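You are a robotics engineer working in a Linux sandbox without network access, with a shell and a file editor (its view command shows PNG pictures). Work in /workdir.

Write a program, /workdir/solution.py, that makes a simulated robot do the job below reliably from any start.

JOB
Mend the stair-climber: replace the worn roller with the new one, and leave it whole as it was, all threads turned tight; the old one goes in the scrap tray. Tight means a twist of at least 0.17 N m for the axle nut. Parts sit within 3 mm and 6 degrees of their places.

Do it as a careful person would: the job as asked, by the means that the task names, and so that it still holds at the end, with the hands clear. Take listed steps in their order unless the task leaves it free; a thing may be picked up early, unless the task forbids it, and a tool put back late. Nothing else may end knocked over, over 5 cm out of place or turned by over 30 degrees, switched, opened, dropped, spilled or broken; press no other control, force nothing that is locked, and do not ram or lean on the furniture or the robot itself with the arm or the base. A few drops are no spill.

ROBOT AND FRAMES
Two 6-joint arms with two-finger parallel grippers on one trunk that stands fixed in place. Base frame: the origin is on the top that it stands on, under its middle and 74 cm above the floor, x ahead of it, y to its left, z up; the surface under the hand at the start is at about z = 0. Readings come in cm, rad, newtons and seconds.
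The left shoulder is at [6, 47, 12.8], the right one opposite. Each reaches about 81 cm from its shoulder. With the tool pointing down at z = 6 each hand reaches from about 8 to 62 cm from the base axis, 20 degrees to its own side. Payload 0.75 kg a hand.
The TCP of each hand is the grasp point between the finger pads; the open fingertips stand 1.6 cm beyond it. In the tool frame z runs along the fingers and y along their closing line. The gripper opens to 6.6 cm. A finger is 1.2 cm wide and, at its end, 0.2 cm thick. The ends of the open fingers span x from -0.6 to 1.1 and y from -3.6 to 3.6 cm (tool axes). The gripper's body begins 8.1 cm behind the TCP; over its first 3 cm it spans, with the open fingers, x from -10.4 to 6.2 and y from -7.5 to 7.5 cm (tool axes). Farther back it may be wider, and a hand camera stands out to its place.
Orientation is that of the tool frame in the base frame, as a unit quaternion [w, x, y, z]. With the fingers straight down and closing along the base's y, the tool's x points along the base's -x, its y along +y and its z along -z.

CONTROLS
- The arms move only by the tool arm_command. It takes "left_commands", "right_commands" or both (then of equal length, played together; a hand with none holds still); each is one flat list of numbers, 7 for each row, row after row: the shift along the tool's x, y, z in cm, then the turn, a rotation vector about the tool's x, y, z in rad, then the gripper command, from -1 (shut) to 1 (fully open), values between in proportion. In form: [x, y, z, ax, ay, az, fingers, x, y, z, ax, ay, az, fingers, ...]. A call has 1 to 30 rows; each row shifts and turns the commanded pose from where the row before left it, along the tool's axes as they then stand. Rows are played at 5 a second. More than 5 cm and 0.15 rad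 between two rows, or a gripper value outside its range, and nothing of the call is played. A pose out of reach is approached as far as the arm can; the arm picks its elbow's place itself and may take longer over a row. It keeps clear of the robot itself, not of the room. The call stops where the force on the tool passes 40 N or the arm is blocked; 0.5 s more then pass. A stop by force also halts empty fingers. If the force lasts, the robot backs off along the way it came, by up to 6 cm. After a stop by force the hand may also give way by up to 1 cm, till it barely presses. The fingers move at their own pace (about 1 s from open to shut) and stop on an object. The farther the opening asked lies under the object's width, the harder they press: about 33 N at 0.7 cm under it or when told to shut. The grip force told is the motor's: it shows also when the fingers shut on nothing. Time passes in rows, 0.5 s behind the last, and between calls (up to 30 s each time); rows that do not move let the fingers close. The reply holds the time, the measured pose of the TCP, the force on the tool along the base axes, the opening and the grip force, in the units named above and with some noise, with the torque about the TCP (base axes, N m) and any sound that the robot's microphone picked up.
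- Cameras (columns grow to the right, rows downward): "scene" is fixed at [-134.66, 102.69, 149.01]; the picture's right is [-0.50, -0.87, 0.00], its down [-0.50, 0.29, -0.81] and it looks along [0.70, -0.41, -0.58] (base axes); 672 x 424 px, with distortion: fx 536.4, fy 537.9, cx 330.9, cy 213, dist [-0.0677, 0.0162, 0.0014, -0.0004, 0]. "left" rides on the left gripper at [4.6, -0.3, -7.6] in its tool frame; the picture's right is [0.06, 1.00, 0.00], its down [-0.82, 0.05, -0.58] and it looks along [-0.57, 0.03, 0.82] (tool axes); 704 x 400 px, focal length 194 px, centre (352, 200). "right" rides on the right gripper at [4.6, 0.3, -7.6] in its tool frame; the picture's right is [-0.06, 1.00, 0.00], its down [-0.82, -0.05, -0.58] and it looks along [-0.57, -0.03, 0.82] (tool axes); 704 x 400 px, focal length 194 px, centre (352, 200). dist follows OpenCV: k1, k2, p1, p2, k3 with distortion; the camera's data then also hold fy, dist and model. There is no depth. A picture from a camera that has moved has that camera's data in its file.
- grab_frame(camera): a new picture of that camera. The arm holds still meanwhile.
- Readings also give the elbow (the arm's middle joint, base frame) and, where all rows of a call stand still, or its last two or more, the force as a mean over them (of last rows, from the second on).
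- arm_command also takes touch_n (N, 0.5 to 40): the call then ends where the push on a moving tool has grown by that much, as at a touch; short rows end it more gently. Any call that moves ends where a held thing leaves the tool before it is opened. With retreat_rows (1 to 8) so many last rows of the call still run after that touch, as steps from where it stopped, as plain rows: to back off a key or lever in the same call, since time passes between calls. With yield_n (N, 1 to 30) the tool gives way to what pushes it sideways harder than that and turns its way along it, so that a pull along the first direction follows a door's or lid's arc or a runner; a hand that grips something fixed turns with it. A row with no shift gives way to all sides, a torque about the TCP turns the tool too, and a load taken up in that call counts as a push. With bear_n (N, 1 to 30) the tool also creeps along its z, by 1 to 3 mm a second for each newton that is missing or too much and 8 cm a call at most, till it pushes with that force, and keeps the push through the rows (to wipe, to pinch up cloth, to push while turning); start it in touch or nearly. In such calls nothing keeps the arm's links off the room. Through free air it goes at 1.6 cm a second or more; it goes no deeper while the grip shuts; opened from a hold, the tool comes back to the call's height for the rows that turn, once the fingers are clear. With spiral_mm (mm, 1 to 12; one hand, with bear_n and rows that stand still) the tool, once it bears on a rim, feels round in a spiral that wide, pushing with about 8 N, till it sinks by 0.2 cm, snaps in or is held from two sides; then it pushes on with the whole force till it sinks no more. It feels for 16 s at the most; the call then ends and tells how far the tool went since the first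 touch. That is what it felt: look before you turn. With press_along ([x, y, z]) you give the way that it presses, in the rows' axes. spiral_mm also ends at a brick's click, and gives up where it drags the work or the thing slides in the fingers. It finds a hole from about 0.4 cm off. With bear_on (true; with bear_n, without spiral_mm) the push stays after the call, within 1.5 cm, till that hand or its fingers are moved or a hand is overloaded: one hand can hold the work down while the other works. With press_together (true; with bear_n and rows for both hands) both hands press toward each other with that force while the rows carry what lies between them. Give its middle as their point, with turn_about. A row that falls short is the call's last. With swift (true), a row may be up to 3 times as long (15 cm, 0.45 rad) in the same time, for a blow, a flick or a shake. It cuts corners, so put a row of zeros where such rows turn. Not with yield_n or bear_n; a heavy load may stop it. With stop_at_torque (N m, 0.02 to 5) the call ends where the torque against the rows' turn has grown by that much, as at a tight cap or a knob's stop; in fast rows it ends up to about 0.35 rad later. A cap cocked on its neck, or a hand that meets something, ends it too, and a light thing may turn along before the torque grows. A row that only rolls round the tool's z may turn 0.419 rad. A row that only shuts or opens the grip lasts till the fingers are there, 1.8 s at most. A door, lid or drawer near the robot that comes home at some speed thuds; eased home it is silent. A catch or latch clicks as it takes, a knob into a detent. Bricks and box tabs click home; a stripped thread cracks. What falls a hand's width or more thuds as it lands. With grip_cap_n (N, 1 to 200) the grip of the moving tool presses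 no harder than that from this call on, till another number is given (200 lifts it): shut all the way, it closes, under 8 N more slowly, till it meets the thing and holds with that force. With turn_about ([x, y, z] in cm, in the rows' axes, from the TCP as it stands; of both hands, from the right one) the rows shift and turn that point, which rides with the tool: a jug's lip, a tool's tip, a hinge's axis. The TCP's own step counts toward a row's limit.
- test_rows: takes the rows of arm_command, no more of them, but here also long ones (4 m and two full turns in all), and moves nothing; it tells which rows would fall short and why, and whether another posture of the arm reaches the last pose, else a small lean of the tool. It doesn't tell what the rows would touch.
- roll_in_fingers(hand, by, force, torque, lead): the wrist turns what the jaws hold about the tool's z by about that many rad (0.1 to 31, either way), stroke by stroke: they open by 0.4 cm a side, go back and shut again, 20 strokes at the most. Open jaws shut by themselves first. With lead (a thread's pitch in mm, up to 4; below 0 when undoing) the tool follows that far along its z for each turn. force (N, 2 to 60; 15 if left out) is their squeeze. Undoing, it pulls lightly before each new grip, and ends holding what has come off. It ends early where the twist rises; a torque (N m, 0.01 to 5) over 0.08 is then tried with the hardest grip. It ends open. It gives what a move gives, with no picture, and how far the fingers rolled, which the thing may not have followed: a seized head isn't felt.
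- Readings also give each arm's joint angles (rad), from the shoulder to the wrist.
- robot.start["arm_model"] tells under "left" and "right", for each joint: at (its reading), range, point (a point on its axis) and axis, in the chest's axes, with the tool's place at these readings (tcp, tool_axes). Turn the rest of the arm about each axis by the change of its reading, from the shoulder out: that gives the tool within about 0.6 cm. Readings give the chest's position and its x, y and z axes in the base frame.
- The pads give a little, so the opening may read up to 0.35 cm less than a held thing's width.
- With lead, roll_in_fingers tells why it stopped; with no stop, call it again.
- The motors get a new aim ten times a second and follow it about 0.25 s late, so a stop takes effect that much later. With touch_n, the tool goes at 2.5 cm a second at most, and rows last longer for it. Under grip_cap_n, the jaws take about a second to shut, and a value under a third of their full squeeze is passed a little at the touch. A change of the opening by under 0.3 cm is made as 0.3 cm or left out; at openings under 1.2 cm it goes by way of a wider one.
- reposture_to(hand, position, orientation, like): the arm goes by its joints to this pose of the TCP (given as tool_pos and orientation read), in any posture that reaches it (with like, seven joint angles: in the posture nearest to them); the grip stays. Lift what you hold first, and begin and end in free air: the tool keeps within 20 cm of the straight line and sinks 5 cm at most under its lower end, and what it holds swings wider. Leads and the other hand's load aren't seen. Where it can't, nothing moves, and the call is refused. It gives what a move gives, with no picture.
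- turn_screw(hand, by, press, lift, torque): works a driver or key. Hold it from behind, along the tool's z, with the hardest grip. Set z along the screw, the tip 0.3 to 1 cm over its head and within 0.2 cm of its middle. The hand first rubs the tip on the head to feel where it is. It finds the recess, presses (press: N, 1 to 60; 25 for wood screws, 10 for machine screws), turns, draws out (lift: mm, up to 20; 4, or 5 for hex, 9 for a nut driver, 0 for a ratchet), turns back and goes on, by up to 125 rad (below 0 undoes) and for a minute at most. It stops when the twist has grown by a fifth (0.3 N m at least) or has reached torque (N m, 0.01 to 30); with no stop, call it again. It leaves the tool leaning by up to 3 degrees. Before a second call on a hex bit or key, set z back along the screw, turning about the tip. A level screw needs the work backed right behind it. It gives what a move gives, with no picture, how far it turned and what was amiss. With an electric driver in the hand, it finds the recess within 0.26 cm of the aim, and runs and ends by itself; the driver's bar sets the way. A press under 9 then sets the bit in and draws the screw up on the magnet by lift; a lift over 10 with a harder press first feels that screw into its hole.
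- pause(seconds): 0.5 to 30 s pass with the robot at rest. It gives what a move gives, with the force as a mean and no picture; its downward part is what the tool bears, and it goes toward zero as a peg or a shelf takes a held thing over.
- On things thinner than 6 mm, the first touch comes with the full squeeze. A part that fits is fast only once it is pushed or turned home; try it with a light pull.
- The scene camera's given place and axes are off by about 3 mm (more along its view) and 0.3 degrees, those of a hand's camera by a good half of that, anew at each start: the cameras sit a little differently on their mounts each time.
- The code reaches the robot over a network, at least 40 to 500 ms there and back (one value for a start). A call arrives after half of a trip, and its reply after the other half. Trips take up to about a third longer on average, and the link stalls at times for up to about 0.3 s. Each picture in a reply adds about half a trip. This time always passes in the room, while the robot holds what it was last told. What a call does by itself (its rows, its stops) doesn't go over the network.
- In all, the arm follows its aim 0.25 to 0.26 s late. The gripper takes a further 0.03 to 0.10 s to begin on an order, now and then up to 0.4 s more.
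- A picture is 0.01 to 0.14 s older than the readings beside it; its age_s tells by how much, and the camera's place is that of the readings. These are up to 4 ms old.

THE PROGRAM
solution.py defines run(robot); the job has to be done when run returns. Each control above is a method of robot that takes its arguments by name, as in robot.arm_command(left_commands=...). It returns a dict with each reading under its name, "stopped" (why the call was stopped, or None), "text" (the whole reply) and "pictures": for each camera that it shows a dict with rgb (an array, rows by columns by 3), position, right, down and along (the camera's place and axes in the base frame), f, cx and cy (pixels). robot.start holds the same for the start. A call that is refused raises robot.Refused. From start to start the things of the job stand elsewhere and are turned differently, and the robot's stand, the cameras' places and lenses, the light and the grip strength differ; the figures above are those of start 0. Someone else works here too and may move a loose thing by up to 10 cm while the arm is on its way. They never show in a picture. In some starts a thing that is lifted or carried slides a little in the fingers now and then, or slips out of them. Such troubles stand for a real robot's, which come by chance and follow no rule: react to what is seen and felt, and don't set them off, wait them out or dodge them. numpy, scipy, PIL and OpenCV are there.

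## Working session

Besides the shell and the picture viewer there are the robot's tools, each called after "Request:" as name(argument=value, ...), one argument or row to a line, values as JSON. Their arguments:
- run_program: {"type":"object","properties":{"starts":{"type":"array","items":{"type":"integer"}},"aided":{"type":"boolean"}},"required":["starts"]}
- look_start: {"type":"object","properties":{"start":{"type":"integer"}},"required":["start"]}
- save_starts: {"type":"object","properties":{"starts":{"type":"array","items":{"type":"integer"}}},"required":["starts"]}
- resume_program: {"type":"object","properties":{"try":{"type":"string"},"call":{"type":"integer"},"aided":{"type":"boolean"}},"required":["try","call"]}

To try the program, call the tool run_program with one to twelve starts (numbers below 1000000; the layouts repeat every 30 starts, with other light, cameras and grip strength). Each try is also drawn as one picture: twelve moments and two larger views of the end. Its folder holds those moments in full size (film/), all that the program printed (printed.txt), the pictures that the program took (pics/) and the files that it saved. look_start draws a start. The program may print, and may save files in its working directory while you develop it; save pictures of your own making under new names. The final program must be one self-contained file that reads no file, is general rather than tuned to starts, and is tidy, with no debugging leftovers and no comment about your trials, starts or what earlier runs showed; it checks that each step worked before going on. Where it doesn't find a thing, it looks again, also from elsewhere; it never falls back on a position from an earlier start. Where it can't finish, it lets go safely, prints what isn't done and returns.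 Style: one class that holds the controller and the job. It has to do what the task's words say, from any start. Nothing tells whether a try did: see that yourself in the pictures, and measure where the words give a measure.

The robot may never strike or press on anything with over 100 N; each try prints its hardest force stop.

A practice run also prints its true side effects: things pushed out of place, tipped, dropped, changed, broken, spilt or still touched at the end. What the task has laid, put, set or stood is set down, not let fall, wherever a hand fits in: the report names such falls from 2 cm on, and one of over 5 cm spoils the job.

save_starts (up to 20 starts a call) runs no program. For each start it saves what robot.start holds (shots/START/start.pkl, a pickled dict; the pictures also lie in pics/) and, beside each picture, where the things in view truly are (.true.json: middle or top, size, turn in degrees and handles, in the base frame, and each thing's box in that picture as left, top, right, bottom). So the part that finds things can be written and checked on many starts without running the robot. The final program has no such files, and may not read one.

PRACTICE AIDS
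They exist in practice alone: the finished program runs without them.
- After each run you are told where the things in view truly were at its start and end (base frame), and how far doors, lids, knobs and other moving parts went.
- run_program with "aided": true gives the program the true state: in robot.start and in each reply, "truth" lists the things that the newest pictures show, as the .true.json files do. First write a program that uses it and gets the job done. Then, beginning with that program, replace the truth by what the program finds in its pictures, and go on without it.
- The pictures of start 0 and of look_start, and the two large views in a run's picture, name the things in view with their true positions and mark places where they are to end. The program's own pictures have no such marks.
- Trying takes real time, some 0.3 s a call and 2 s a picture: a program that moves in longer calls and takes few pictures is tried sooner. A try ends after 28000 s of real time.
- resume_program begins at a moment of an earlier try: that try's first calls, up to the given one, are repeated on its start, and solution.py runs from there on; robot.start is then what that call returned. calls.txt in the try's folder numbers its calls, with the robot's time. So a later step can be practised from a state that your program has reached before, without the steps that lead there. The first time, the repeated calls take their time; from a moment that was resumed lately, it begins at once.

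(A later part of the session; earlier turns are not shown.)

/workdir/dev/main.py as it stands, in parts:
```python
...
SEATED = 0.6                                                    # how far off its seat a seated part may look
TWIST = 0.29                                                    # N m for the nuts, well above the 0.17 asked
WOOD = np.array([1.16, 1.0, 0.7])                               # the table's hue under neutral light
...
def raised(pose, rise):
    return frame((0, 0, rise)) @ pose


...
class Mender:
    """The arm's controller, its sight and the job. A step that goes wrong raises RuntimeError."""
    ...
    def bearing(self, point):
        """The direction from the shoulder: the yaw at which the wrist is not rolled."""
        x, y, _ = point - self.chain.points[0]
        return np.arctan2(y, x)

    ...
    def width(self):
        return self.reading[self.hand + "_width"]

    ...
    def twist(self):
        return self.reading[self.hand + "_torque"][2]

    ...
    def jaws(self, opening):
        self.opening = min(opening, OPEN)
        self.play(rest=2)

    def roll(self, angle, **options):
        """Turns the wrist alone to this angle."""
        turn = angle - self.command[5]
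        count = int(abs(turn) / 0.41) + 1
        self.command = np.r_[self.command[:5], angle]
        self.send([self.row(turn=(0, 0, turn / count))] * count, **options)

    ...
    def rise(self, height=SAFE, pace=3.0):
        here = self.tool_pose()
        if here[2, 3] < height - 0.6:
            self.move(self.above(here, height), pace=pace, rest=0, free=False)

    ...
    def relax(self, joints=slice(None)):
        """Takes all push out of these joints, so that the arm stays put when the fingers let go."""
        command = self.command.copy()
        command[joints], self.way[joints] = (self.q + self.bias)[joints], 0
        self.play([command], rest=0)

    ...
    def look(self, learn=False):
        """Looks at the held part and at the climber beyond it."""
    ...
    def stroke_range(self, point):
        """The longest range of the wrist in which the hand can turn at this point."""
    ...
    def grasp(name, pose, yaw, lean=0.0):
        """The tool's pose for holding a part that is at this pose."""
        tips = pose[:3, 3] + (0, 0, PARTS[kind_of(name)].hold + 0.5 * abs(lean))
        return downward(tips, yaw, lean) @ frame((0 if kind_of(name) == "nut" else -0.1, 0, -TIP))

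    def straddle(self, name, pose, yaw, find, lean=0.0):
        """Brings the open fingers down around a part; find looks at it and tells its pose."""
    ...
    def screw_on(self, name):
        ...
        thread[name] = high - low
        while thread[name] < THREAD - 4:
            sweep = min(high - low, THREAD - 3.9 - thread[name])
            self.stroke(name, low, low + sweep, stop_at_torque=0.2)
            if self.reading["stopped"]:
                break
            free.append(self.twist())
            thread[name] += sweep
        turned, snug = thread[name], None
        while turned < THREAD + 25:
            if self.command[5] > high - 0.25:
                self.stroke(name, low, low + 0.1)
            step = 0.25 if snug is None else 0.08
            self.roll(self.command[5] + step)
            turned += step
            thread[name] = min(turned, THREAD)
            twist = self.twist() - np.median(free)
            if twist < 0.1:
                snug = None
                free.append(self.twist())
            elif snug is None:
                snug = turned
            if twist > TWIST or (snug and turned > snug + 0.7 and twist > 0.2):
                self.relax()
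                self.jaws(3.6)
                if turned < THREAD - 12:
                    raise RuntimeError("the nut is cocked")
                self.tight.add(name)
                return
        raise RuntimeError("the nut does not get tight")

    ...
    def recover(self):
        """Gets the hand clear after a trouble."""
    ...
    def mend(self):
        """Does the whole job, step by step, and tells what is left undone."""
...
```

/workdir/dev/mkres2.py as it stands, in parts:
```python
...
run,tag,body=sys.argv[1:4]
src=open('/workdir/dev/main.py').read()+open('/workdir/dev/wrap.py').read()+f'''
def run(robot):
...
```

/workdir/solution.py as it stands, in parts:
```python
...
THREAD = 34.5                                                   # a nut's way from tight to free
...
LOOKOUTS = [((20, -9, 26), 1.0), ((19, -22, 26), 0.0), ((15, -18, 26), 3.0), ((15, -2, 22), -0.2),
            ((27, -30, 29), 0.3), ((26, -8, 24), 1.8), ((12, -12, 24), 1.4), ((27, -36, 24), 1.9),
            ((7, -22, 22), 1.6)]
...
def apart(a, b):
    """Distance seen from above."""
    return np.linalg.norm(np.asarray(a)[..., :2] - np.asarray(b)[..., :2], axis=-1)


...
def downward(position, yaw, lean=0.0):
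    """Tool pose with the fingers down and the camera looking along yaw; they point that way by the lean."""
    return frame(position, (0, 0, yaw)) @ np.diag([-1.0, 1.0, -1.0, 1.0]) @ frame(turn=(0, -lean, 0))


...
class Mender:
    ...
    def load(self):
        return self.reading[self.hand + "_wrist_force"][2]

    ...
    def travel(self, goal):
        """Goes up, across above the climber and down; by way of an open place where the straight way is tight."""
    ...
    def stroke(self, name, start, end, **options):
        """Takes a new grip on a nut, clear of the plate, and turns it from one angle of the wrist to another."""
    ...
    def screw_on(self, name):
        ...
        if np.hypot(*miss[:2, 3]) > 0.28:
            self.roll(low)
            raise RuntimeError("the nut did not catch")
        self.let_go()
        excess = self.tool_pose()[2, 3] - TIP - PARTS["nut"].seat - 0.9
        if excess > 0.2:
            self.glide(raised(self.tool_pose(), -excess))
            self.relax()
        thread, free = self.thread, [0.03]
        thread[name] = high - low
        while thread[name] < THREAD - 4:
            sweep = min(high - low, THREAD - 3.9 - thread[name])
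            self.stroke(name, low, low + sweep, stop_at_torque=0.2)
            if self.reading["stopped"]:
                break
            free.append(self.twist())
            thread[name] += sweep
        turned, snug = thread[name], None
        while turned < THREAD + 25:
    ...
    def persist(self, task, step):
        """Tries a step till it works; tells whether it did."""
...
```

View /tmp/tw.png

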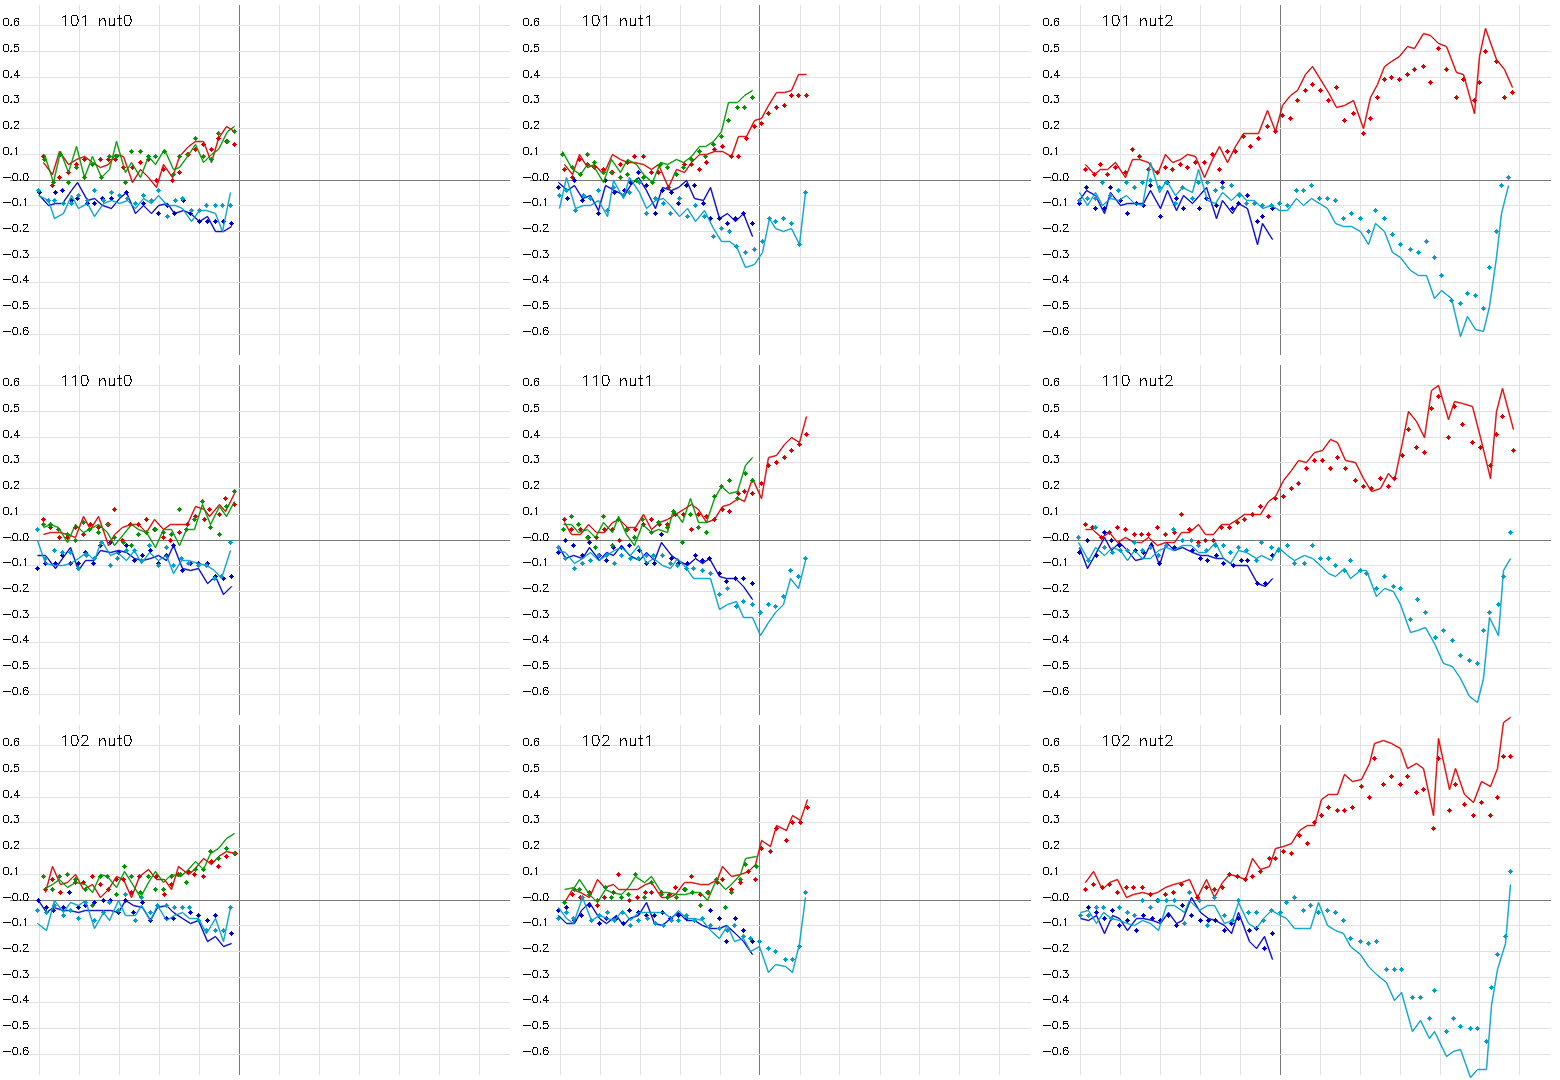

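```bash
cd /workdir && python - <<'EOF'
s=open('dev/main_v14.py').read()
def rep(a,b):
    global s
    assert s.count(a)==1,a
    s=s.replace(a,b)
rep("TWIST = 0.29   ","TWIST = 0.31   ")
rep("        turned, snug = thread[name], None\n","        turned, snug, twist = thread[name], None, 0.0\n")
rep("""            twist = self.twist() - np.median(free)
            if twist < 0.1:
""","""            last, twist = twist, self.twist() - np.median(free)
            borne = (last + twist) / 2      # one reading alone is too noisy
            if twist < 0.1:
""")
rep("            if twist > TWIST or (snug and turned > snug + 0.7 and twist > 0.2):\n",
    "            if borne > TWIST or (snug and turned > snug + 0.9 and borne > 0.25):\n")
open('dev/main_v15.py','w').write(s); open('dev/main.py','w').write(s)
EOF
diff dev/main_v14.py dev/main_v15.py
cat > dev/measure_tail3.py <<'EOF'


# ======================= twist measurement (not part of the final program)
def run(robot):
    m = Mender(robot)
    send0, trace = Mender.send, []
    def send(self, rows, **o):
        try:
            return send0(self, rows, **o)
        finally:
            trace.append((self.q[5], self.twist(), self.width(), self.reading["clock"]))
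            for h in re.findall("heard:.*", self.reading["text"]):
                if "crack" in h: print("HEARD", h)
    Mender.send = send
    screw0 = Mender.screw_on
    file = open("twist.txt", "w")
    def screw_on(self, name):
        screw0(self, name)
        print(name, "do", " ".join(f"{a:.2f}:{t:.2f}" for a, t, w, _ in trace[-18:] if w < 3), file=file, flush=True)
        self.peak = getattr(self, "peak", {}); self.peak[name] = max(t for a, t, w, _ in trace[-18:])
    Mender.screw_on = screw_on
    m.mend()
    for name in ("nut0", "nut1", "nut2"):
        try:
            seat = m.site @ m.seat(name)
            def find(_, learn):
                m.look(learn)
                return raised(m.site @ m.seat(name), 0.15)
            low, high = m.stroke_range(m.grasp(name, seat, 0)[:3, 3])
            m.straddle(name, raised(seat, 0.15), m.bearing(seat[:3, 3]) - np.clip(0, low, high), find)
            m.relax()
            m.jaws(3.4)
            m.roll(high)
            m.jaws(0)
            q0, log = m.q[5], []
            for k in range(34):
                m.roll(m.command[5] - (0.025 if k < 20 else 0.1))
                log.append((m.q[5] - q0, m.twist()))
            log = np.array(log)
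            free = np.median(log[-7:, 1])
            smooth = np.convolve(log[:, 1], np.ones(3) / 3, "valid")
            print(name, "tightened to", m.peak[name], "undoing, mean of three over free running:", round(float(free - smooth.min()), 3))
            print(name, "undo", " ".join(f"{a:.2f}:{t:.2f}" for a, t in log), file=file, flush=True)
            m.relax()
            m.jaws(3.6)
            m.rise(13, pace=1.0)
        except Exception as e:
            print(name, "measure failed", repr(e))
            m.recover()
EOF
cat dev/main_v15.py dev/measure_tail3.py > solution.py && python -m py_compile solution.py && echo ok
```

```text
25c25
< TWIST = 0.29                                                    # N m for the nuts, well above the 0.17 asked
---
> TWIST = 0.31                                                    # N m for the nuts, well above the 0.17 asked
1620c1620
<         turned, snug = thread[name], None
---
>         turned, snug, twist = thread[name], None, 0.0
1628c1628,1629
<             twist = self.twist() - np.median(free)
---
>             last, twist = twist, self.twist() - np.median(free)
>             borne = (last + twist) / 2      # one reading alone is too noisy
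1634c1635
<             if twist > TWIST or (snug and turned > snug + 0.7 and twist > 0.2):
---
>             if borne > TWIST or (snug and turned > snug + 0.9 and borne > 0.25):
ok
```

Request:
run_program(
  starts=[110,112,113,114,115,116,117,118],
)

```text
start 110: the program ran to its end; ended at 1387 s after 1011 calls; force stops 0; side effects: none; picture: runs/036_start110/film.png
truly, at the start (base frame, cm): inner star plate middle [27.8, -10.0, 5.4], turned -90.0 degrees; trolley roller middle [31.7, -10.0, 4.7], turned -90.0 degrees; trolley roller middle [23.9, -5.5, 4.7], turned -90.0 degrees; roller middle [22.4, -26.9, 1.0], turned 108.0 degrees; outer star plate middle [27.8, -10.0, 7.5], turned -90.0 degrees; hub collar middle [26.5, -10.0, 8.7], turned -90.0 degrees; axle nut middle [31.7, -10.0, 8.0], turned -90.0 degrees; axle nut middle [23.9, -5.5, 8.0], turned -90.0 degrees; axle nut middle [23.9, -14.5, 8.0], turned -90.0 degrees; hub cap middle [26.5, -10.0, 10.2], turned -90.0 degrees; worn roller middle [23.9, -14.5, 4.7], turned -90.0 degrees; scrap top [18.4, 14.1, 0.4], turned -97.0 degrees; scrap tray middle [18.4, 14.1, 1.5], turned -97.0 degrees; climber leaflet middle [53.7, 0.8, 13.3], turned -74.0 degrees
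truly, at the end (base frame, cm): inner star plate middle [27.8, -10.0, 5.4], turned -89.0 degrees; trolley roller middle [31.7, -9.9, 4.7], turned -90.0 degrees; trolley roller middle [23.9, -5.6, 4.7], turned -90.0 degrees; brass spacer middle [23.9, -5.6, 6.2], turned -90.0 degrees; roller middle [24.0, -14.6, 4.7], turned 118.0 degrees; outer star plate middle [27.8, -10.0, 7.5], turned -88.0 degrees; hub collar middle [26.5, -10.0, 8.7], turned -89.0 degrees; axle nut middle [31.7, -9.9, 8.1], turned -164.0 degrees; axle nut middle [23.8, -5.6, 8.1], turned -164.0 degrees; axle nut middle [24.0, -14.6, 8.1], turned 171.0 degrees; hub cap middle [26.5, -10.0, 10.2], turned -90.0 degrees; worn roller middle [18.0, 12.0, 1.4], turned -73.0 degrees; scrap top [18.4, 14.1, 0.4], turned -97.0 degrees; scrap tray middle [18.4, 14.1, 1.5], turned -97.0 degrees; climber leaflet middle [53.7, 0.8, 13.3], turned -74.0 degrees
The stair-climber is mended.
nut0 tightened to 0.43 undoing, mean of three over free running: 0.257
nut1 tightened to 0.4 undoing, mean of three over free running: 0.297
nut2 tightened to 0.42 undoing, mean of three over free running: 0.29

start 112: the program ran to its end; ended at 1719 s after 981 calls; force stops 0; side effects: none; picture: runs/036_start112/film.png
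truly, at the start (base frame, cm): inner star plate middle [17.8, -10.0, 5.4], turned -90.0 degrees; trolley roller middle [21.7, -10.0, 4.7], turned -90.0 degrees; brass spacer middle [21.7, -10.0, 6.2], turned -90.0 degrees; trolley roller middle [13.9, -5.5, 4.7], turned -90.0 degrees; roller middle [19.7, -25.4, 1.0], turned 136.0 degrees; outer star plate middle [17.8, -10.0, 7.5], turned -90.0 degrees; hub collar middle [16.5, -10.0, 8.7], turned -90.0 degrees; axle nut middle [21.7, -10.0, 8.0], turned -90.0 degrees; axle nut middle [13.9, -5.5, 8.0], turned -90.0 degrees; axle nut middle [13.9, -14.5, 8.0], turned -90.0 degrees; hub cap middle [16.5, -10.0, 10.2], turned -90.0 degrees; worn roller middle [13.9, -14.5, 4.7], turned -90.0 degrees; scrap top [18.3, 14.2, 0.4], turned -59.0 degrees; climber leaflet middle [48.0, -6.9, 13.3], turned -93.0 degrees
truly, at the end (base frame, cm): inner star plate middle [17.8, -10.0, 5.4], turned -88.0 degrees; trolley roller middle [21.7, -9.9, 4.7], turned -88.0 degrees; trolley roller middle [13.7, -5.7, 4.7], turned -85.0 degrees; brass spacer middle [13.7, -5.7, 6.2], turned -84.0 degrees; roller middle [14.1, -14.7, 4.7], turned 140.0 degrees; outer star plate middle [17.8, -10.0, 7.5], turned -87.0 degrees; hub collar middle [16.4, -10.0, 8.7], turned -75.0 degrees; axle nut middle [21.7, -9.9, 8.1], turned -161.0 degrees; axle nut middle [13.7, -5.7, 8.1], turned -180.0 degrees; axle nut middle [14.1, -14.7, 8.1], turned -170.0 degrees; hub cap middle [16.5, -10.0, 10.2], turned -91.0 degrees; worn roller middle [19.5, 12.1, 1.4], turned -75.0 degrees; scrap top [18.3, 14.2, 0.4], turned -59.0 degrees; scrap tray middle [18.3, 14.2, 1.5], turned -59.0 degrees; climber leaflet middle [48.0, -6.9, 13.3], turned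 -93.0 degrees
put on the collar: the collar is not where it was seen
The stair-climber is mended.
nut0 tightened to 0.41 undoing, mean of three over free running: 0.293
nut1 tightened to 0.39 undoing, mean of three over free running: 0.247
nut2 tightened to 0.41 undoing, mean of three over free running: 0.283

start 113: the program ran to its end; ended at 1252 s after 993 calls; force stops 0; side effects: none; picture: runs/036_start113/film.png
truly, at the start (base frame, cm): inner star plate middle [22.8, -5.0, 5.4], turned -90.0 degrees; trolley roller middle [26.7, -5.0, 4.7], turned -90.0 degrees; brass spacer middle [26.7, -5.0, 6.2], turned -90.0 degrees; trolley roller middle [18.9, -0.5, 4.7], turned -90.0 degrees; roller middle [6.4, -17.5, 1.0], turned 153.0 degrees; outer star plate middle [22.8, -5.0, 7.5], turned -90.0 degrees; hub collar middle [21.5, -5.0, 8.7], turned -90.0 degrees; axle nut middle [26.7, -5.0, 8.0], turned -90.0 degrees; axle nut middle [18.9, -0.5, 8.0], turned -90.0 degrees; hub cap middle [21.5, -5.0, 10.2], turned -90.0 degrees; worn roller middle [18.9, -9.5, 4.7], turned -90.0 degrees; scrap top [9.6, 18.3, 0.4], turned -57.0 degrees; climber leaflet middle [47.2, -16.1, 13.3], turned -78.0 degrees; scrap tray middle [9.6, 18.3, 1.5], turned -57.0 degrees
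truly, at the end (base frame, cm): inner star plate middle [22.7, -5.0, 5.4], turned -89.0 degrees; trolley roller middle [26.6, -4.9, 4.7], turned -87.0 degrees; brass spacer middle [26.6, -4.9, 6.2], turned -87.0 degrees; trolley roller middle [18.7, -0.6, 4.7], turned -86.0 degrees; brass spacer middle [18.8, -0.6, 6.2], turned -75.0 degrees; roller middle [18.9, -9.6, 4.7], turned 154.0 degrees; outer star plate middle [22.8, -5.0, 7.5], turned -89.0 degrees; hub collar middle [21.5, -5.0, 8.7], turned -91.0 degrees; axle nut middle [26.6, -4.9, 8.1], turned 79.0 degrees; axle nut middle [18.7, -0.6, 8.1], turned -170.0 degrees; axle nut middle [18.9, -9.6, 8.1], turned 33.0 degrees; hub cap middle [21.5, -5.0, 10.2], turned 15.0 degrees; worn roller middle [9.7, 18.1, 1.4], turned -65.0 degrees; scrap top [9.6, 18.3, 0.4], turned -57.0 degrees; climber leaflet middle [47.2, -16.1, 13.3], turned -78.0 degrees; scrap tray middle [9.6, 18.3, 1.5], turned -57.0 degrees
The stair-climber is mended.
nut0 tightened to 0.41 undoing, mean of three over free running: 0.21
nut1 tightened to 0.41 undoing, mean of three over free running: 0.227
nut2 tightened to 0.41 undoing, mean of three over free running: 0.313

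start 114: the program ran to its end; ended at 1289 s after 1015 calls; force stops 0; side effects: none; picture: runs/036_start114/film.png
truly, at the start (base frame, cm): inner star plate middle [22.8, -10.0, 5.4], turned -90.0 degrees; trolley roller middle [26.7, -10.0, 4.7], turned -90.0 degrees; trolley roller middle [18.9, -5.5, 4.7], turned -90.0 degrees; roller middle [19.7, -29.5, 1.0], turned 145.0 degrees; outer star plate middle [22.8, -10.0, 7.5], turned -90.0 degrees; hub collar middle [21.5, -10.0, 8.7], turned -90.0 degrees; axle nut middle [26.7, -10.0, 8.0], turned -90.0 degrees; axle nut middle [18.9, -5.5, 8.0], turned -90.0 degrees; axle nut middle [18.9, -14.5, 8.0], turned -90.0 degrees; hub cap middle [21.5, -10.0, 10.2], turned -90.0 degrees; worn roller middle [18.9, -14.5, 4.7], turned -90.0 degrees; scrap top [23.3, 12.1, 0.4], turned -87.0 degrees; scrap tray middle [23.3, 12.1, 1.5], turned -87.0 degrees; climber leaflet middle [48.3, -10.9, 13.3], turned -85.0 degrees
truly, at the end (base frame, cm): inner star plate middle [22.8, -10.0, 5.4], turned -88.0 degrees; trolley roller middle [26.7, -9.9, 4.7], turned -88.0 degrees; trolley roller middle [18.7, -5.7, 4.7], turned -88.0 degrees; brass spacer middle [18.7, -5.7, 6.2], turned -90.0 degrees; roller middle [19.0, -14.7, 4.7], turned 165.0 degrees; outer star plate middle [22.8, -10.0, 7.5], turned -87.0 degrees; hub collar middle [21.5, -10.0, 8.7], turned -89.0 degrees; axle nut middle [26.7, -9.9, 8.1], turned 176.0 degrees; axle nut middle [18.7, -5.7, 8.1], turned -145.0 degrees; axle nut middle [19.1, -14.7, 8.1], turned -155.0 degrees; hub cap middle [21.5, -10.0, 10.2], turned -90.0 degrees; worn roller middle [23.6, 10.8, 1.4], turned -78.0 degrees; scrap top [23.3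, 12.1, 0.4], turned -87.0 degrees; climber leaflet middle [48.3, -10.9, 13.3], turned -85.0 degrees; scrap tray middle [23.3, 12.1, 1.5], turned -87.0 degrees
put on the plate: stopped in row 6 (right hand): the held thing left the tool; the commanded pose is now the measured one
The stair-climber is mended.
nut0 tightened to 0.46 undoing, mean of three over free running: 0.283
nut1 tightened to 0.45 undoing, mean of three over free running: 0.25
nut2 tightened to 0.43 undoing, mean of three over free running: 0.29

start 115: the program ran to its end; ended at 1399 s after 990 calls; force stops 0; side effects: none; picture: runs/036_start115/film.png
truly, at the start (base frame, cm): inner star plate middle [17.8, -10.0, 5.4], turned -90.0 degrees; trolley roller middle [21.7, -10.0, 4.7], turned -90.0 degrees; brass spacer middle [21.7, -10.0, 6.2], turned -90.0 degrees; trolley roller middle [13.9, -5.5, 4.7], turned -90.0 degrees; roller middle [21.5, -34.3, 1.0], turned -36.0 degrees; outer star plate middle [17.8, -10.0, 7.5], turned -90.0 degrees; hub collar middle [16.5, -10.0, 8.7], turned -90.0 degrees; axle nut middle [21.7, -10.0, 8.0], turned -90.0 degrees; axle nut middle [13.9, -5.5, 8.0], turned -90.0 degrees; axle nut middle [13.9, -14.5, 8.0], turned -90.0 degrees; hub cap middle [16.5, -10.0, 10.2], turned -90.0 degrees; worn roller middle [13.9, -14.5, 4.7], turned -90.0 degrees; scrap top [13.1, 21.4, 0.4], turned -112.0 degrees; climber leaflet middle [42.8, -12.4, 13.3], turned -82.0 degrees
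truly, at the end (base frame, cm): inner star plate middle [17.7, -10.0, 5.4], turned -88.0 degrees; trolley roller middle [21.6, -9.9, 4.7], turned -88.0 degrees; trolley roller middle [13.8, -5.6, 4.7], turned -88.0 degrees; brass spacer middle [13.8, -5.7, 6.2], turned -83.0 degrees; roller middle [13.9, -14.7, 4.7], turned -16.0 degrees; outer star plate middle [17.8, -10.0, 7.5], turned -89.0 degrees; hub collar middle [16.5, -10.0, 8.7], turned -75.0 degrees; axle nut middle [21.6, -9.9, 8.1], turned 74.0 degrees; axle nut middle [13.7, -5.6, 8.1], turned -166.0 degrees; axle nut middle [14.0, -14.6, 8.1], turned -170.0 degrees; hub cap middle [16.5, -10.0, 10.2], turned -89.0 degrees; worn roller middle [11.7, 18.1, 1.4], turned -66.0 degrees; scrap top [13.1, 21.4, 0.4], turned -112.0 degrees; climber leaflet middle [42.8, -12.4, 13.3], turned -82.0 degrees; scrap tray middle [13.1, 21.4, 1.5], turned -112.0 degrees
The stair-climber is mended.
nut0 tightened to 0.43 undoing, mean of three over free running: 0.21
nut1 tightened to 0.44 undoing, mean of three over free running: 0.273
nut2 tightened to 0.41 undoing, mean of three over free running: 0.307

start 116: the program ran to its end; ended at 1502 s after 993 calls; force stops 0; side effects: none; picture: runs/036_start116/film.png
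truly, at the start (base frame, cm): inner star plate middle [17.8, -10.0, 5.4], turned -90.0 degrees; trolley roller middle [21.7, -10.0, 4.7], turned -90.0 degrees; brass spacer middle [21.7, -10.0, 6.2], turned -90.0 degrees; trolley roller middle [13.9, -5.5, 4.7], turned -90.0 degrees; brass spacer middle [13.9, -5.5, 6.2], turned -90.0 degrees; roller middle [14.8, -24.4, 1.0], turned -82.0 degrees; outer star plate middle [17.8, -10.0, 7.5], turned -90.0 degrees; hub collar middle [16.5, -10.0, 8.7], turned -90.0 degrees; axle nut middle [21.7, -10.0, 8.0], turned -90.0 degrees; axle nut middle [13.9, -5.5, 8.0], turned -90.0 degrees; axle nut middle [13.9, -14.5, 8.0], turned -90.0 degrees; hub cap middle [16.5, -10.0, 10.2], turned -90.0 degrees; worn roller middle [13.9, -14.5, 4.7], turned -90.0 degrees; scrap top [13.7, 16.6, 0.4], turned -69.0 degrees; climber leaflet middle [45.8, -4.2, 13.3], turned -83.0 degrees
truly, at the end (base frame, cm): inner star plate middle [17.8, -10.0, 5.4], turned -88.0 degrees; trolley roller middle [21.6, -9.9, 4.7], turned -91.0 degrees; trolley roller middle [13.8, -5.7, 4.7], turned -89.0 degrees; brass spacer middle [13.8, -5.7, 6.2], turned -89.0 degrees; roller middle [13.9, -14.6, 4.7], turned -75.0 degrees; outer star plate middle [17.8, -10.0, 7.5], turned -88.0 degrees; hub collar middle [16.5, -10.0, 8.7], turned -87.0 degrees; axle nut middle [21.7, -9.9, 8.1], turned -161.0 degrees; axle nut middle [13.7, -5.6, 8.1], turned -159.0 degrees; axle nut middle [14.0, -14.6, 8.1], turned 172.0 degrees; hub cap middle [16.5, -10.0, 10.2], turned 15.0 degrees; worn roller middle [15.0, 13.1, 1.4], turned -69.0 degrees; scrap top [13.7, 16.6, 0.4], turned -69.0 degrees; climber leaflet middle [45.8, -4.2, 13.3], turned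 -83.0 degrees; scrap tray middle [13.7, 16.6, 1.5], turned -69.0 degrees
take off the plate: stopped in row 9 (right hand): the held thing left the tool; the commanded pose is now the measured one
put on the plate: the fingers missed the plate
The stair-climber is mended.
nut0 tightened to 0.4 undoing, mean of three over free running: 0.203
nut1 tightened to 0.41 undoing, mean of three over free running: 0.14
nut2 tightened to 0.41 undoing, mean of three over free running: 0.31

start 117: the program ran to its end; ended at 1412 s after 1020 calls; force stops 0; side effects: none; picture: runs/036_start117/film.png
truly, at the start (base frame, cm): inner star plate middle [27.8, 0.0, 5.4], turned -90.0 degrees; trolley roller middle [31.7, 0.0, 4.7], turned -90.0 degrees; trolley roller middle [23.9, 4.5, 4.7], turned -90.0 degrees; brass spacer middle [23.9, 4.5, 6.2], turned -90.0 degrees; roller middle [21.1, -20.4, 1.0], turned -76.0 degrees; outer star plate middle [27.8, 0.0, 7.5], turned -90.0 degrees; hub collar middle [26.5, 0.0, 8.7], turned -90.0 degrees; axle nut middle [31.7, 0.0, 8.0], turned -90.0 degrees; axle nut middle [23.9, 4.5, 8.0], turned -90.0 degrees; axle nut middle [23.9, -4.5, 8.0], turned -90.0 degrees; hub cap middle [26.5, 0.0, 10.2], turned -90.0 degrees; worn roller middle [23.9, -4.5, 4.7], turned -90.0 degrees; scrap top [14.1, 20.8, 0.4], turned -118.0 degrees; climber leaflet middle [52.0, 10.3, 13.3], turned -81.0 degrees; scrap tray middle [14.1, 20.8, 1.5], turned -118.0 degrees
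truly, at the end (base frame, cm): inner star plate middle [27.7, 0.0, 5.4], turned -89.0 degrees; trolley roller middle [31.6, 0.1, 4.7], turned -71.0 degrees; trolley roller middle [23.7, 4.4, 4.7], turned -89.0 degrees; brass spacer middle [23.7, 4.4, 6.2], turned -83.0 degrees; roller middle [23.9, -4.6, 4.7], turned -66.0 degrees; outer star plate middle [27.8, 0.0, 7.5], turned -89.0 degrees; hub collar middle [26.5, 0.0, 8.7], turned 104.0 degrees; axle nut middle [31.6, 0.1, 8.1], turned -165.0 degrees; axle nut middle [23.7, 4.4, 8.1], turned 153.0 degrees; axle nut middle [23.9, -4.6, 8.1], turned -160.0 degrees; hub cap middle [26.5, 0.0, 10.2], turned 166.0 degrees; worn roller middle [12.4, 17.4, 1.4], turned -65.0 degrees; scrap top [14.1, 20.8, 0.4], turned -118.0 degrees; scrap tray middle [14.1, 20.8, 1.5], turned -118.0 degrees; climber leaflet middle [52.0, 10.3, 13.3], turned -81.0 degrees
take off the cap: the hand does not get down
The stair-climber is mended.
nut0 tightened to 0.39 undoing, mean of three over free running: 0.283
nut1 tightened to 0.46 undoing, mean of three over free running: 0.313
nut2 tightened to 0.4 undoing, mean of three over free running: 0.31

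start 118: the program ran to its end; ended at 1463 s after 996 calls; force stops 0; side effects: none; picture: runs/036_start118/film.png
truly, at the start (base frame, cm): inner star plate middle [17.8, -10.0, 5.4], turned -90.0 degrees; trolley roller middle [21.7, -10.0, 4.7], turned -90.0 degrees; trolley roller middle [13.9, -5.5, 4.7], turned -90.0 degrees; brass spacer middle [13.9, -5.5, 6.2], turned -90.0 degrees; roller middle [30.5, -10.8, 1.0], turned 32.0 degrees; outer star plate middle [17.8, -10.0, 7.5], turned -90.0 degrees; hub collar middle [16.5, -10.0, 8.7], turned -90.0 degrees; axle nut middle [21.7, -10.0, 8.0], turned -90.0 degrees; axle nut middle [13.9, -5.5, 8.0], turned -90.0 degrees; axle nut middle [13.9, -14.5, 8.0], turned -90.0 degrees; hub cap middle [16.5, -10.0, 10.2], turned -90.0 degrees; worn roller middle [13.9, -14.5, 4.7], turned -90.0 degrees; scrap top [24.6, 13.8, 0.4], turned -76.0 degrees
truly, at the end (base frame, cm): inner star plate middle [17.8, -10.0, 5.4], turned -89.0 degrees; trolley roller middle [21.6, -9.9, 4.7], turned -89.0 degrees; trolley roller middle [13.8, -5.5, 4.7], turned -90.0 degrees; brass spacer middle [13.8, -5.5, 6.2], turned -91.0 degrees; roller middle [14.0, -14.5, 4.7], turned -54.0 degrees; outer star plate middle [17.8, -9.9, 7.5], turned -88.0 degrees; hub collar middle [16.5, -9.9, 8.7], turned -114.0 degrees; axle nut middle [21.7, -9.9, 8.1], turned -163.0 degrees; axle nut middle [13.8, -5.6, 8.1], turned -173.0 degrees; axle nut middle [14.0, -14.6, 8.1], turned -156.0 degrees; hub cap middle [16.5, -10.0, 10.2], turned -90.0 degrees; worn roller middle [25.5, 10.4, 1.4], turned -79.0 degrees; scrap top [24.6, 13.8, 0.4], turned -76.0 degrees; scrap tray middle [24.6, 13.8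, 1.5], turned -76.0 degrees; climber leaflet middle [48.2, 0.2, 13.3], turned -93.0 degrees
The stair-climber is mended.
nut0 tightened to 0.4 undoing, mean of three over free running: 0.203
nut1 tightened to 0.4 undoing, mean of three over free running: 0.313
nut2 tightened to 0.39 undoing, mean of three over free running: 0.32
```

```bash
cd /workdir && cp dev/main_v14.py solution.py; for s in 116 113 115 118; do echo == $s; cat runs/036_start$s/twist.txt | cut -c1-330; done; sed -n 664,727p dev/main_v15.py
```

```text
== 116
nut0 do 1.49:0.06 1.74:0.06 1.99:0.08 2.24:0.00 2.49:0.09 2.72:0.26 -2.85:0.02 -2.77:0.29 -2.69:0.31 -2.62:0.32 -2.54:0.35 -2.46:0.40 -2.46:0.02
nut1 do 1.24:0.08 1.49:0.05 1.74:0.08 1.99:0.02 2.24:0.06 2.49:0.06 2.73:0.21 -2.84:-0.03 -2.77:0.22 -2.70:0.29 -2.60:0.18 -2.53:0.28 -2.45:0.37 -2.38:0.41 -2.38:-0.01
nut2 do 0.74:0.05 0.99:0.04 1.24:0.06 1.49:0.03 1.74:0.03 1.99:0.06 2.23:0.07 2.49:0.07 2.73:0.23 -2.85:0.00 -2.78:0.31 -2.69:0.28 -2.62:0.39 -2.55:0.41 -2.55:0.01
nut0 undo -0.00:-0.14 -0.03:-0.35 -0.05:-0.26 -0.07:-0.21 -0.10:-0.23 -0.13:-0.20 -0.15:-0.27 -0.18:-0.17 -0.21:-0.16 -0.23:-0.17 -0.25:-0.16 -0.29:-0.09 -0.31:-0.14 -0.33:-0.14 -0.36:-0.08 -0.38:-0.09 -0.41:-0.08 -0.44:-0.07 -0.46:-0.08 -0.49:-0.06 -0.59:-0.05 -0.69:-0.05 -0.78:-0.09 -0.89:-0.09 -0.99:-0.08 -1.09:-0.02 -1.19:-0
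nut1 undo -0.02:-0.07 -0.03:-0.24 -0.06:-0.23 -0.08:-0.19 -0.11:-0.27 -0.13:-0.18 -0.16:-0.17 -0.19:-0.18 -0.21:-0.13 -0.24:-0.15 -0.26:-0.13 -0.29:-0.15 -0.31:-0.11 -0.34:-0.12 -0.37:-0.14 -0.39:-0.09 -0.41:-0.09 -0.44:-0.08 -0.47:-0.02 -0.49:-0.08 -0.59:-0.06 -0.69:-0.11 -0.79:0.00 -0.89:-0.07 -1.00:-0.04 -1.09:-0.08 -1.19:-0.
nut2 undo -0.00:-0.27 -0.03:-0.30 -0.05:-0.36 -0.07:-0.36 -0.10:-0.36 -0.12:-0.34 -0.15:-0.28 -0.18:-0.30 -0.20:-0.28 -0.23:-0.23 -0.25:-0.21 -0.28:-0.23 -0.30:-0.29 -0.33:-0.13 -0.36:-0.18 -0.38:-0.13 -0.41:-0.13 -0.43:-0.11 -0.46:-0.12 -0.48:-0.12 -0.59:-0.01 -0.69:-0.07 -0.79:-0.02 -0.89:-0.05 -0.99:-0.07 -1.09:-0.12 -1.19:-0
== 113
nut0 do 0.74:0.04 0.99:0.04 1.24:0.04 1.49:0.05 1.74:0.02 1.99:0.02 2.24:0.01 2.49:0.07 2.73:0.22 -2.85:0.03 -2.77:0.30 -2.70:0.31 -2.62:0.35 -2.54:0.41 -2.54:0.07
nut1 do 0.98:0.04 1.24:0.05 1.49:0.03 1.73:0.07 1.99:-0.02 2.23:0.03 2.48:0.14 2.56:0.21 2.63:0.32 -2.85:-0.01 -2.78:0.27 -2.70:0.33 -2.63:0.36 -2.54:0.41 -2.54:-0.03
nut2 do 0.74:0.01 0.98:0.08 1.24:0.06 1.48:0.05 1.73:0.02 1.98:0.01 2.23:0.05 2.47:0.11 2.71:0.31 -2.85:-0.03 -2.77:0.22 -2.70:0.32 -2.62:0.37 -2.55:0.41 -2.55:-0.06
nut0 undo -0.02:-0.12 -0.03:-0.31 -0.06:-0.24 -0.08:-0.23 -0.10:-0.27 -0.13:-0.18 -0.16:-0.22 -0.19:-0.16 -0.21:-0.21 -0.23:-0.17 -0.26:-0.14 -0.29:-0.15 -0.32:-0.13 -0.34:-0.10 -0.36:-0.13 -0.39:-0.15 -0.41:-0.11 -0.44:-0.08 -0.46:-0.12 -0.49:-0.07 -0.59:-0.05 -0.70:-0.03 -0.79:-0.08 -0.89:-0.05 -0.99:-0.05 -1.10:-0.07 -1.20:-0
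nut1 undo -0.01:-0.18 -0.03:-0.25 -0.05:-0.32 -0.07:-0.28 -0.10:-0.27 -0.13:-0.27 -0.16:-0.23 -0.18:-0.24 -0.21:-0.18 -0.23:-0.19 -0.25:-0.29 -0.28:-0.29 -0.30:-0.31 -0.33:-0.24 -0.35:-0.25 -0.38:-0.19 -0.40:-0.25 -0.43:-0.21 -0.46:-0.21 -0.48:-0.13 -0.59:-0.10 -0.69:-0.07 -0.79:-0.07 -0.89:-0.06 -0.99:-0.09 -1.09:-0.06 -1.19:-0
nut2 undo -0.02:-0.17 -0.03:-0.33 -0.05:-0.35 -0.08:-0.35 -0.10:-0.34 -0.13:-0.27 -0.16:-0.33 -0.18:-0.29 -0.20:-0.26 -0.23:-0.19 -0.26:-0.22 -0.28:-0.29 -0.30:-0.27 -0.32:-0.38 -0.35:-0.35 -0.37:-0.36 -0.39:-0.34 -0.42:-0.32 -0.45:-0.31 -0.47:-0.29 -0.58:-0.21 -0.68:-0.12 -0.78:-0.09 -0.89:-0.04 -0.98:-0.06 -1.08:-0.05 -1.19:-0
== 115
nut0 do 0.74:0.07 0.99:0.05 1.24:0.06 1.49:0.04 1.74:0.01 1.99:0.05 2.24:0.03 2.48:0.12 2.72:0.28 -2.85:0.03 -2.77:0.28 -2.70:0.29 -2.63:0.43 -2.54:0.38 -2.54:0.09
nut1 do 0.99:0.04 1.24:0.10 1.48:0.06 1.74:0.07 1.99:0.07 2.23:0.03 2.48:0.09 2.72:0.24 -2.85:-0.06 -2.78:0.30 -2.70:0.28 -2.62:0.27 -2.55:0.36 -2.47:0.44 -2.46:-0.08
nut2 do 0.74:0.03 0.99:0.00 1.23:0.05 1.49:0.02 1.73:0.03 1.99:0.02 2.24:0.13 2.32:0.05 2.56:0.13 2.64:0.17 -2.85:-0.05 -2.78:0.27 -2.70:0.34 -2.63:0.41 -2.62:0.10
nut0 undo -0.02:-0.07 -0.03:-0.18 -0.05:-0.22 -0.08:-0.30 -0.10:-0.28 -0.13:-0.23 -0.15:-0.29 -0.18:-0.23 -0.21:-0.24 -0.23:-0.17 -0.26:-0.18 -0.28:-0.17 -0.31:-0.13 -0.34:-0.10 -0.36:-0.10 -0.39:-0.10 -0.42:-0.11 -0.44:-0.04 -0.46:-0.05 -0.49:-0.05 -0.59:-0.06 -0.69:-0.06 -0.79:-0.09 -0.89:-0.08 -1.00:-0.09 -1.10:-0.06 -1.20:-0
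nut1 undo -0.01:-0.23 -0.03:-0.30 -0.05:-0.30 -0.09:-0.15 -0.10:-0.22 -0.13:-0.28 -0.15:-0.33 -0.17:-0.32 -0.20:-0.32 -0.22:-0.33 -0.25:-0.32 -0.28:-0.28 -0.30:-0.26 -0.33:-0.25 -0.36:-0.23 -0.38:-0.17 -0.40:-0.21 -0.44:-0.20 -0.46:-0.13 -0.49:-0.16 -0.59:-0.07 -0.70:-0.04 -0.79:-0.06 -0.89:-0.09 -1.00:0.02 -1.10:-0.05 -1.20:-0.
nut2 undo -0.02:-0.12 -0.04:-0.16 -0.05:-0.28 -0.08:-0.26 -0.11:-0.31 -0.12:-0.35 -0.16:-0.22 -0.18:-0.29 -0.20:-0.29 -0.23:-0.26 -0.25:-0.30 -0.29:-0.17 -0.31:-0.19 -0.33:-0.21 -0.37:-0.08 -0.39:-0.15 -0.41:-0.15 -0.44:-0.08 -0.47:-0.14 -0.50:-0.04 -0.59:-0.02 -0.70:-0.02 -0.79:-0.01 -0.89:-0.03 -1.00:-0.05 -1.10:0.02 -1.20:0.0
== 118
nut0 do 0.49:0.04 0.74:0.07 0.99:-0.01 1.24:0.01 1.49:0.04 1.74:0.02 1.99:0.01 2.24:0.03 2.48:0.13 2.72:0.23 -2.85:-0.08 -2.78:0.31 -2.70:0.35 -2.63:0.40 -2.63:0.06
nut1 do 0.98:-0.02 1.24:0.02 1.48:0.09 1.73:0.03 1.99:0.03 2.24:0.06 2.48:0.13 2.72:0.31 -2.85:-0.04 -2.78:0.26 -2.70:0.23 -2.62:0.25 -2.54:0.39 -2.46:0.40 -2.46:-0.09
nut2 do -0.27:0.03 -0.01:0.01 0.24:-0.01 0.48:0.10 0.73:0.07 0.99:0.01 1.24:0.00 1.48:0.01 1.74:0.02 1.99:0.02 2.23:0.18 2.31:0.20 2.39:0.23 2.46:0.28 2.54:0.34 2.62:0.39 2.62:0.03
nut0 undo -0.02:-0.08 -0.02:-0.23 -0.05:-0.28 -0.08:-0.26 -0.10:-0.28 -0.13:-0.27 -0.15:-0.25 -0.18:-0.25 -0.20:-0.25 -0.23:-0.17 -0.26:-0.16 -0.28:-0.19 -0.31:-0.18 -0.33:-0.18 -0.36:-0.13 -0.38:-0.16 -0.41:-0.14 -0.43:-0.13 -0.46:-0.12 -0.49:-0.08 -0.59:-0.06 -0.69:-0.07 -0.79:-0.06 -0.89:-0.08 -0.99:-0.07 -1.08:-0.08 -1.19:-0
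nut1 undo -0.01:-0.17 -0.03:-0.11 -0.05:-0.21 -0.08:-0.17 -0.12:-0.13 -0.14:-0.22 -0.15:-0.21 -0.17:-0.33 -0.20:-0.30 -0.22:-0.39 -0.24:-0.37 -0.27:-0.26 -0.29:-0.37 -0.33:-0.28 -0.34:-0.33 -0.37:-0.29 -0.40:-0.30 -0.43:-0.20 -0.45:-0.26 -0.49:-0.20 -0.58:-0.18 -0.68:-0.12 -0.80:0.00 -0.89:-0.06 -0.99:-0.03 -1.09:-0.12 -1.19:-0.
nut2 undo -0.01:-0.09 -0.02:-0.36 -0.05:-0.42 -0.07:-0.30 -0.10:-0.26 -0.12:-0.31 -0.15:-0.21 -0.18:-0.22 -0.21:-0.23 -0.23:-0.20 -0.25:-0.28 -0.28:-0.14 -0.31:-0.11 -0.34:-0.16 -0.36:-0.09 -0.39:-0.05 -0.41:-0.08 -0.44:-0.07 -0.47:-0.02 -0.50:-0.04 -0.59:-0.05 -0.69:-0.12 -0.79:-0.10 -0.89:0.02 -0.99:-0.08 -1.09:0.00 -1.19:-0.0

    @staticmethod
    def shapes(name):
        kind = kind_of(name)
        if kind == "tray":
            corners = box((1 - TRAY.length, TRAY.length - 1), (1 - TRAY.width, TRAY.width - 1), (0,))
            return [(np.vstack([lathe([(0.7, 0), (1, TRAY.height - 0.2)], c, 12) for c in corners]), "ruddy", True)]
        if kind in ("roller", WORN):
            tyre = lathe([(2.59, 0), (2.78, 0.47), (2.78, 1.53), (2.59, 2.0)])
            bore = (lathe([(0.63, 2.0)]), "any", False)
            if kind == WORN:
                return [(tyre, "any", True), bore]
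            return [(tyre, "orange", True), (lathe([(1.93, 1.9)]), "-orange", False), bore]
        if kind == "nut":
            return [(lathe([(1.18, 0.3), (1.18, 1.55), (1.13, 1.6)]), "yellow", True),
                    (lathe([(0.31, 1.6)], sides=20), "-yellow", False)]
        if kind == "cap":
            return [(lathe([(1.4, 0), (1.4, 1.43), (1.03, 1.7), (0.3, 1.8)]), "ruddy", True)]
        if kind in ("collar", "spacer"):
            radius = PARTS[kind].radius
            return [(lathe([(radius, 0), (radius, 1.0)]), "any", True), (lathe([(0.68, 1.0)]), "any", False)]
        arms = [np.vstack([lathe([(1.31, 0), (1.31, 0.5)], centre) for centre in (axle, (0, 0))]) for axle in AXLES]
        return [(lathe([(1.95, 0.02), (1.95, 0.5)]), None, True), (lathe([(1.66, 0.5), (1.66, 1.5)]), "any", True),
                (lathe([(0.68, 1.5)]), "any", False), *((arm, "blue", True) for arm in arms)]

    def seat(self, name):
        """A part's place in the frame of the climber's stand."""
        kind = kind_of(name)
        if kind in ("cap", "collar"):
            return frame((0, 0, PARTS[kind].seat))
        centre = (0, 0) if kind == "plate" else AXLES[self.worn if kind == name else int(name[-1])]
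        return self.star @ frame((*centre, PARTS[kind].seat))

    def climber(self):
        """The shapes of the stand, and of the star with what is on it now."""
        stand = [(box((-5.43, 5.43), (-5.43, 5.43), (0, 0.68)), "blue", True)]
        star = [(lathe([(1.2, 3.6), (1.2, 6.7)]), "any", True)]
        if "cap" not in self.mounted:
            foot = 9.21 if "collar" in self.mounted else 8.21 if "plate" in self.mounted else 6.71
            stand.append((lathe([(0.58, foot), (0.58, 10.0), (0.43, 10.15)]), "any", True))
        names = sorted(self.mounted)
        for k, axle in enumerate(AXLES):
            star.append((np.vstack([lathe([(1.3, 3.0), (1.3, 3.55)], c) for c in (axle, (0, 0))]), "any", True))
            if k != self.worn:
                names += [f"roller{k}", f"spacer{k}"]
            elif not self.mounted & {WORN, "roller"}:
                star += [(lathe([(0.93, 3.6), (0.93, 3.7)], axle), "-blue", True),
                         (lathe([(0.6, 3.71), (0.6, 6.6)], axle), "any", True)]
            elif "spacer" not in self.mounted:
                star.append((lathe([(0.6, 5.71), (0.6, 6.6)], axle), "any", True))
            if f"nut{k}" not in self.mounted:
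                foot = 7.21 if "plate" in self.mounted else 6.71
                star.append((lathe([(0.3, foot), (0.3, 7.72), (0.22, 7.8)], axle), "any", True))
        star = placed(self.star, star)
        for name in names:
            shapes = placed(self.seat(name), self.shapes(name))
            if kind_of(name) in ("plate", "collar", "spacer"):      # these have play of their own
                shapes = [(cloud, None, solid) for cloud, _, solid in shapes]
            (stand if name == "cap" else star).extend(shapes)
        return stand, star

    # ------------------------------------------------------------ finding things

    def sight(self, view, reaches=(6, 4, 2, 2), learn=False, guess=None):
```

```bash
cd /workdir && ls runs/036_start116/pics | tail -14; grep -n grab runs/036_start116/calls.txt | tail -14
```

```text
881_right.json
881_right.png
886_right.json
886_right.png
900_right.json
900_right.png
904_right.json
904_right.png
911_right.json
911_right.png
957_right.json
957_right.png
963_right.json
963_right.png
789:789 1257.6 s grab_frame
801:801 1274.1 s grab_frame
805:805 1280.7 s grab_frame
811:811 1287.4 s grab_frame
815:815 1292.5 s grab_frame
818:818 1297.4 s grab_frame
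823:823 1302.6 s grab_frame
837:837 1320.7 s grab_frame
841:841 1329.9 s grab_frame
848:848 1337.9 s grab_frame
893:893 1389.4 s grab_frame
899:899 1396.6 s grab_frame
945:945 1449.1 s grab_frame
951:951 1455.8 s grab_frame
```

```bash
cd /workdir && python - <<'EOF'
import json,glob
f=sorted(glob.glob('shots/*/*.true.json')+glob.glob('shots/*/pics/*.true.json'))[0]
d=json.load(open(f)); d=d if isinstance(d,list) else d.get('things',d)
print(f,[t for t in d if 'nut' in str(t.get('name'))][:1])
s=open('dev/main_v15.py').read()
a="""        thread, free = self.thread, [0.03]
        thread[name] = high - low
"""
b="""        self.thread[name] = high - low
        self.tighten(name, low, high)

    def tighten(self, name, low, high):
        \"\"\"Runs a nut down in long strokes between these angles of the wrist, and in short steps at the end.\"\"\"
        thread, free = self.thread, [0.03]
"""
assert s.count(a)==1
open('dev/main_v15b.py','w').write(s.replace(a,b))
EOF
cat > dev/measure_tail4.py <<'EOF'


# ======================= twist experiment (not part of the final program)
import pickle as _pk
def run(robot):
    m = Mender(robot)
    rng = np.random.default_rng(int(robot.start["right_tool_pos"][0] * 100))
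    m.persist("survey", m.survey)
    m.persist("gauge", m.gauge_fingers)
    m.persist("cap", partial(m.take_off, "cap"))
    m.persist("collar", partial(m.take_off, "collar"))
    send0, trace, out = Mender.send, [], []
    def send(self, rows, **o):
        try:
            return send0(self, rows, **o)
        finally:
            trace.append((self.q[5], self.twist(), self.width(), *self.reading["right_wrist_force"], *self.reading["right_torque"][:2]))
            for h in re.findall("heard:.*", self.reading["text"]):
                if "crack" in h: print("HEARD", h)
    Mender.send = send
    def true_turn(seat):
        truth = robot.grab_frame(camera="right")["truth"]
        nuts = [t for t in truth if "nut" in t["name"]]
        nut = min(nuts, key=lambda t: apart(t["centre"], m.true_seat))
        star = [t for t in truth if "inner star" in t["name"]]
        return nut["yaw"], star[0]["yaw"] if star else None, apart(nut["centre"], m.true_seat)
    for name in ("nut0", "nut1", "nut2"):
        try:
            seat = m.site @ m.seat(name)
            m.true_seat = seat[:3, 3]
            def find(_, learn):
                m.look(learn)
                return raised(m.site @ m.seat(name), 0.15)
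            low, high = m.stroke_range(m.grasp(name, seat, 0)[:3, 3])
            for k in range(6):
                if k % 2 == 0:
                    m.straddle(name, raised(seat, 0.15), m.bearing(seat[:3, 3]) - np.clip(0, low, high), find)
                    m.relax()
                way = rng.uniform(2.0, min(high - low, 5.2))
                m.stroke(name, high, high - way)
                m.thread[name] = THREAD - way
                m.roll(m.command[5] + 0.1)
                if k % 3 == 0:
                    m.stroke(name, 0, 0.1)
                del trace[:]
                m.tighten(name, low, high)
                log = np.array(trace)
                out.append((name, true_turn(seat), log))
                _pk.dump(out, open("twist.pkl", "wb"))
            m.rise(13, pace=1.0)
        except Exception as e:
            print(name, "measure failed", repr(e))
            m.recover()
    print([(n, t[:2]) for n, t, _ in out])
    m.travel(downward(*LOOKOUTS[1]))
EOF
cat dev/main_v15b.py dev/measure_tail4.py > solution.py && python -m py_compile solution.py && echo ok
```

```text
shots/0/pics/000_left.true.json [{'name': 'axle nut', 'centre': [21.7, -10.0, 8.0], 'size': [2.5, 2.5, 1.6], 'yaw': -90.0, 'tilt': 0, 'foot_top_z': [7.2, 8.8]}]
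ok
```

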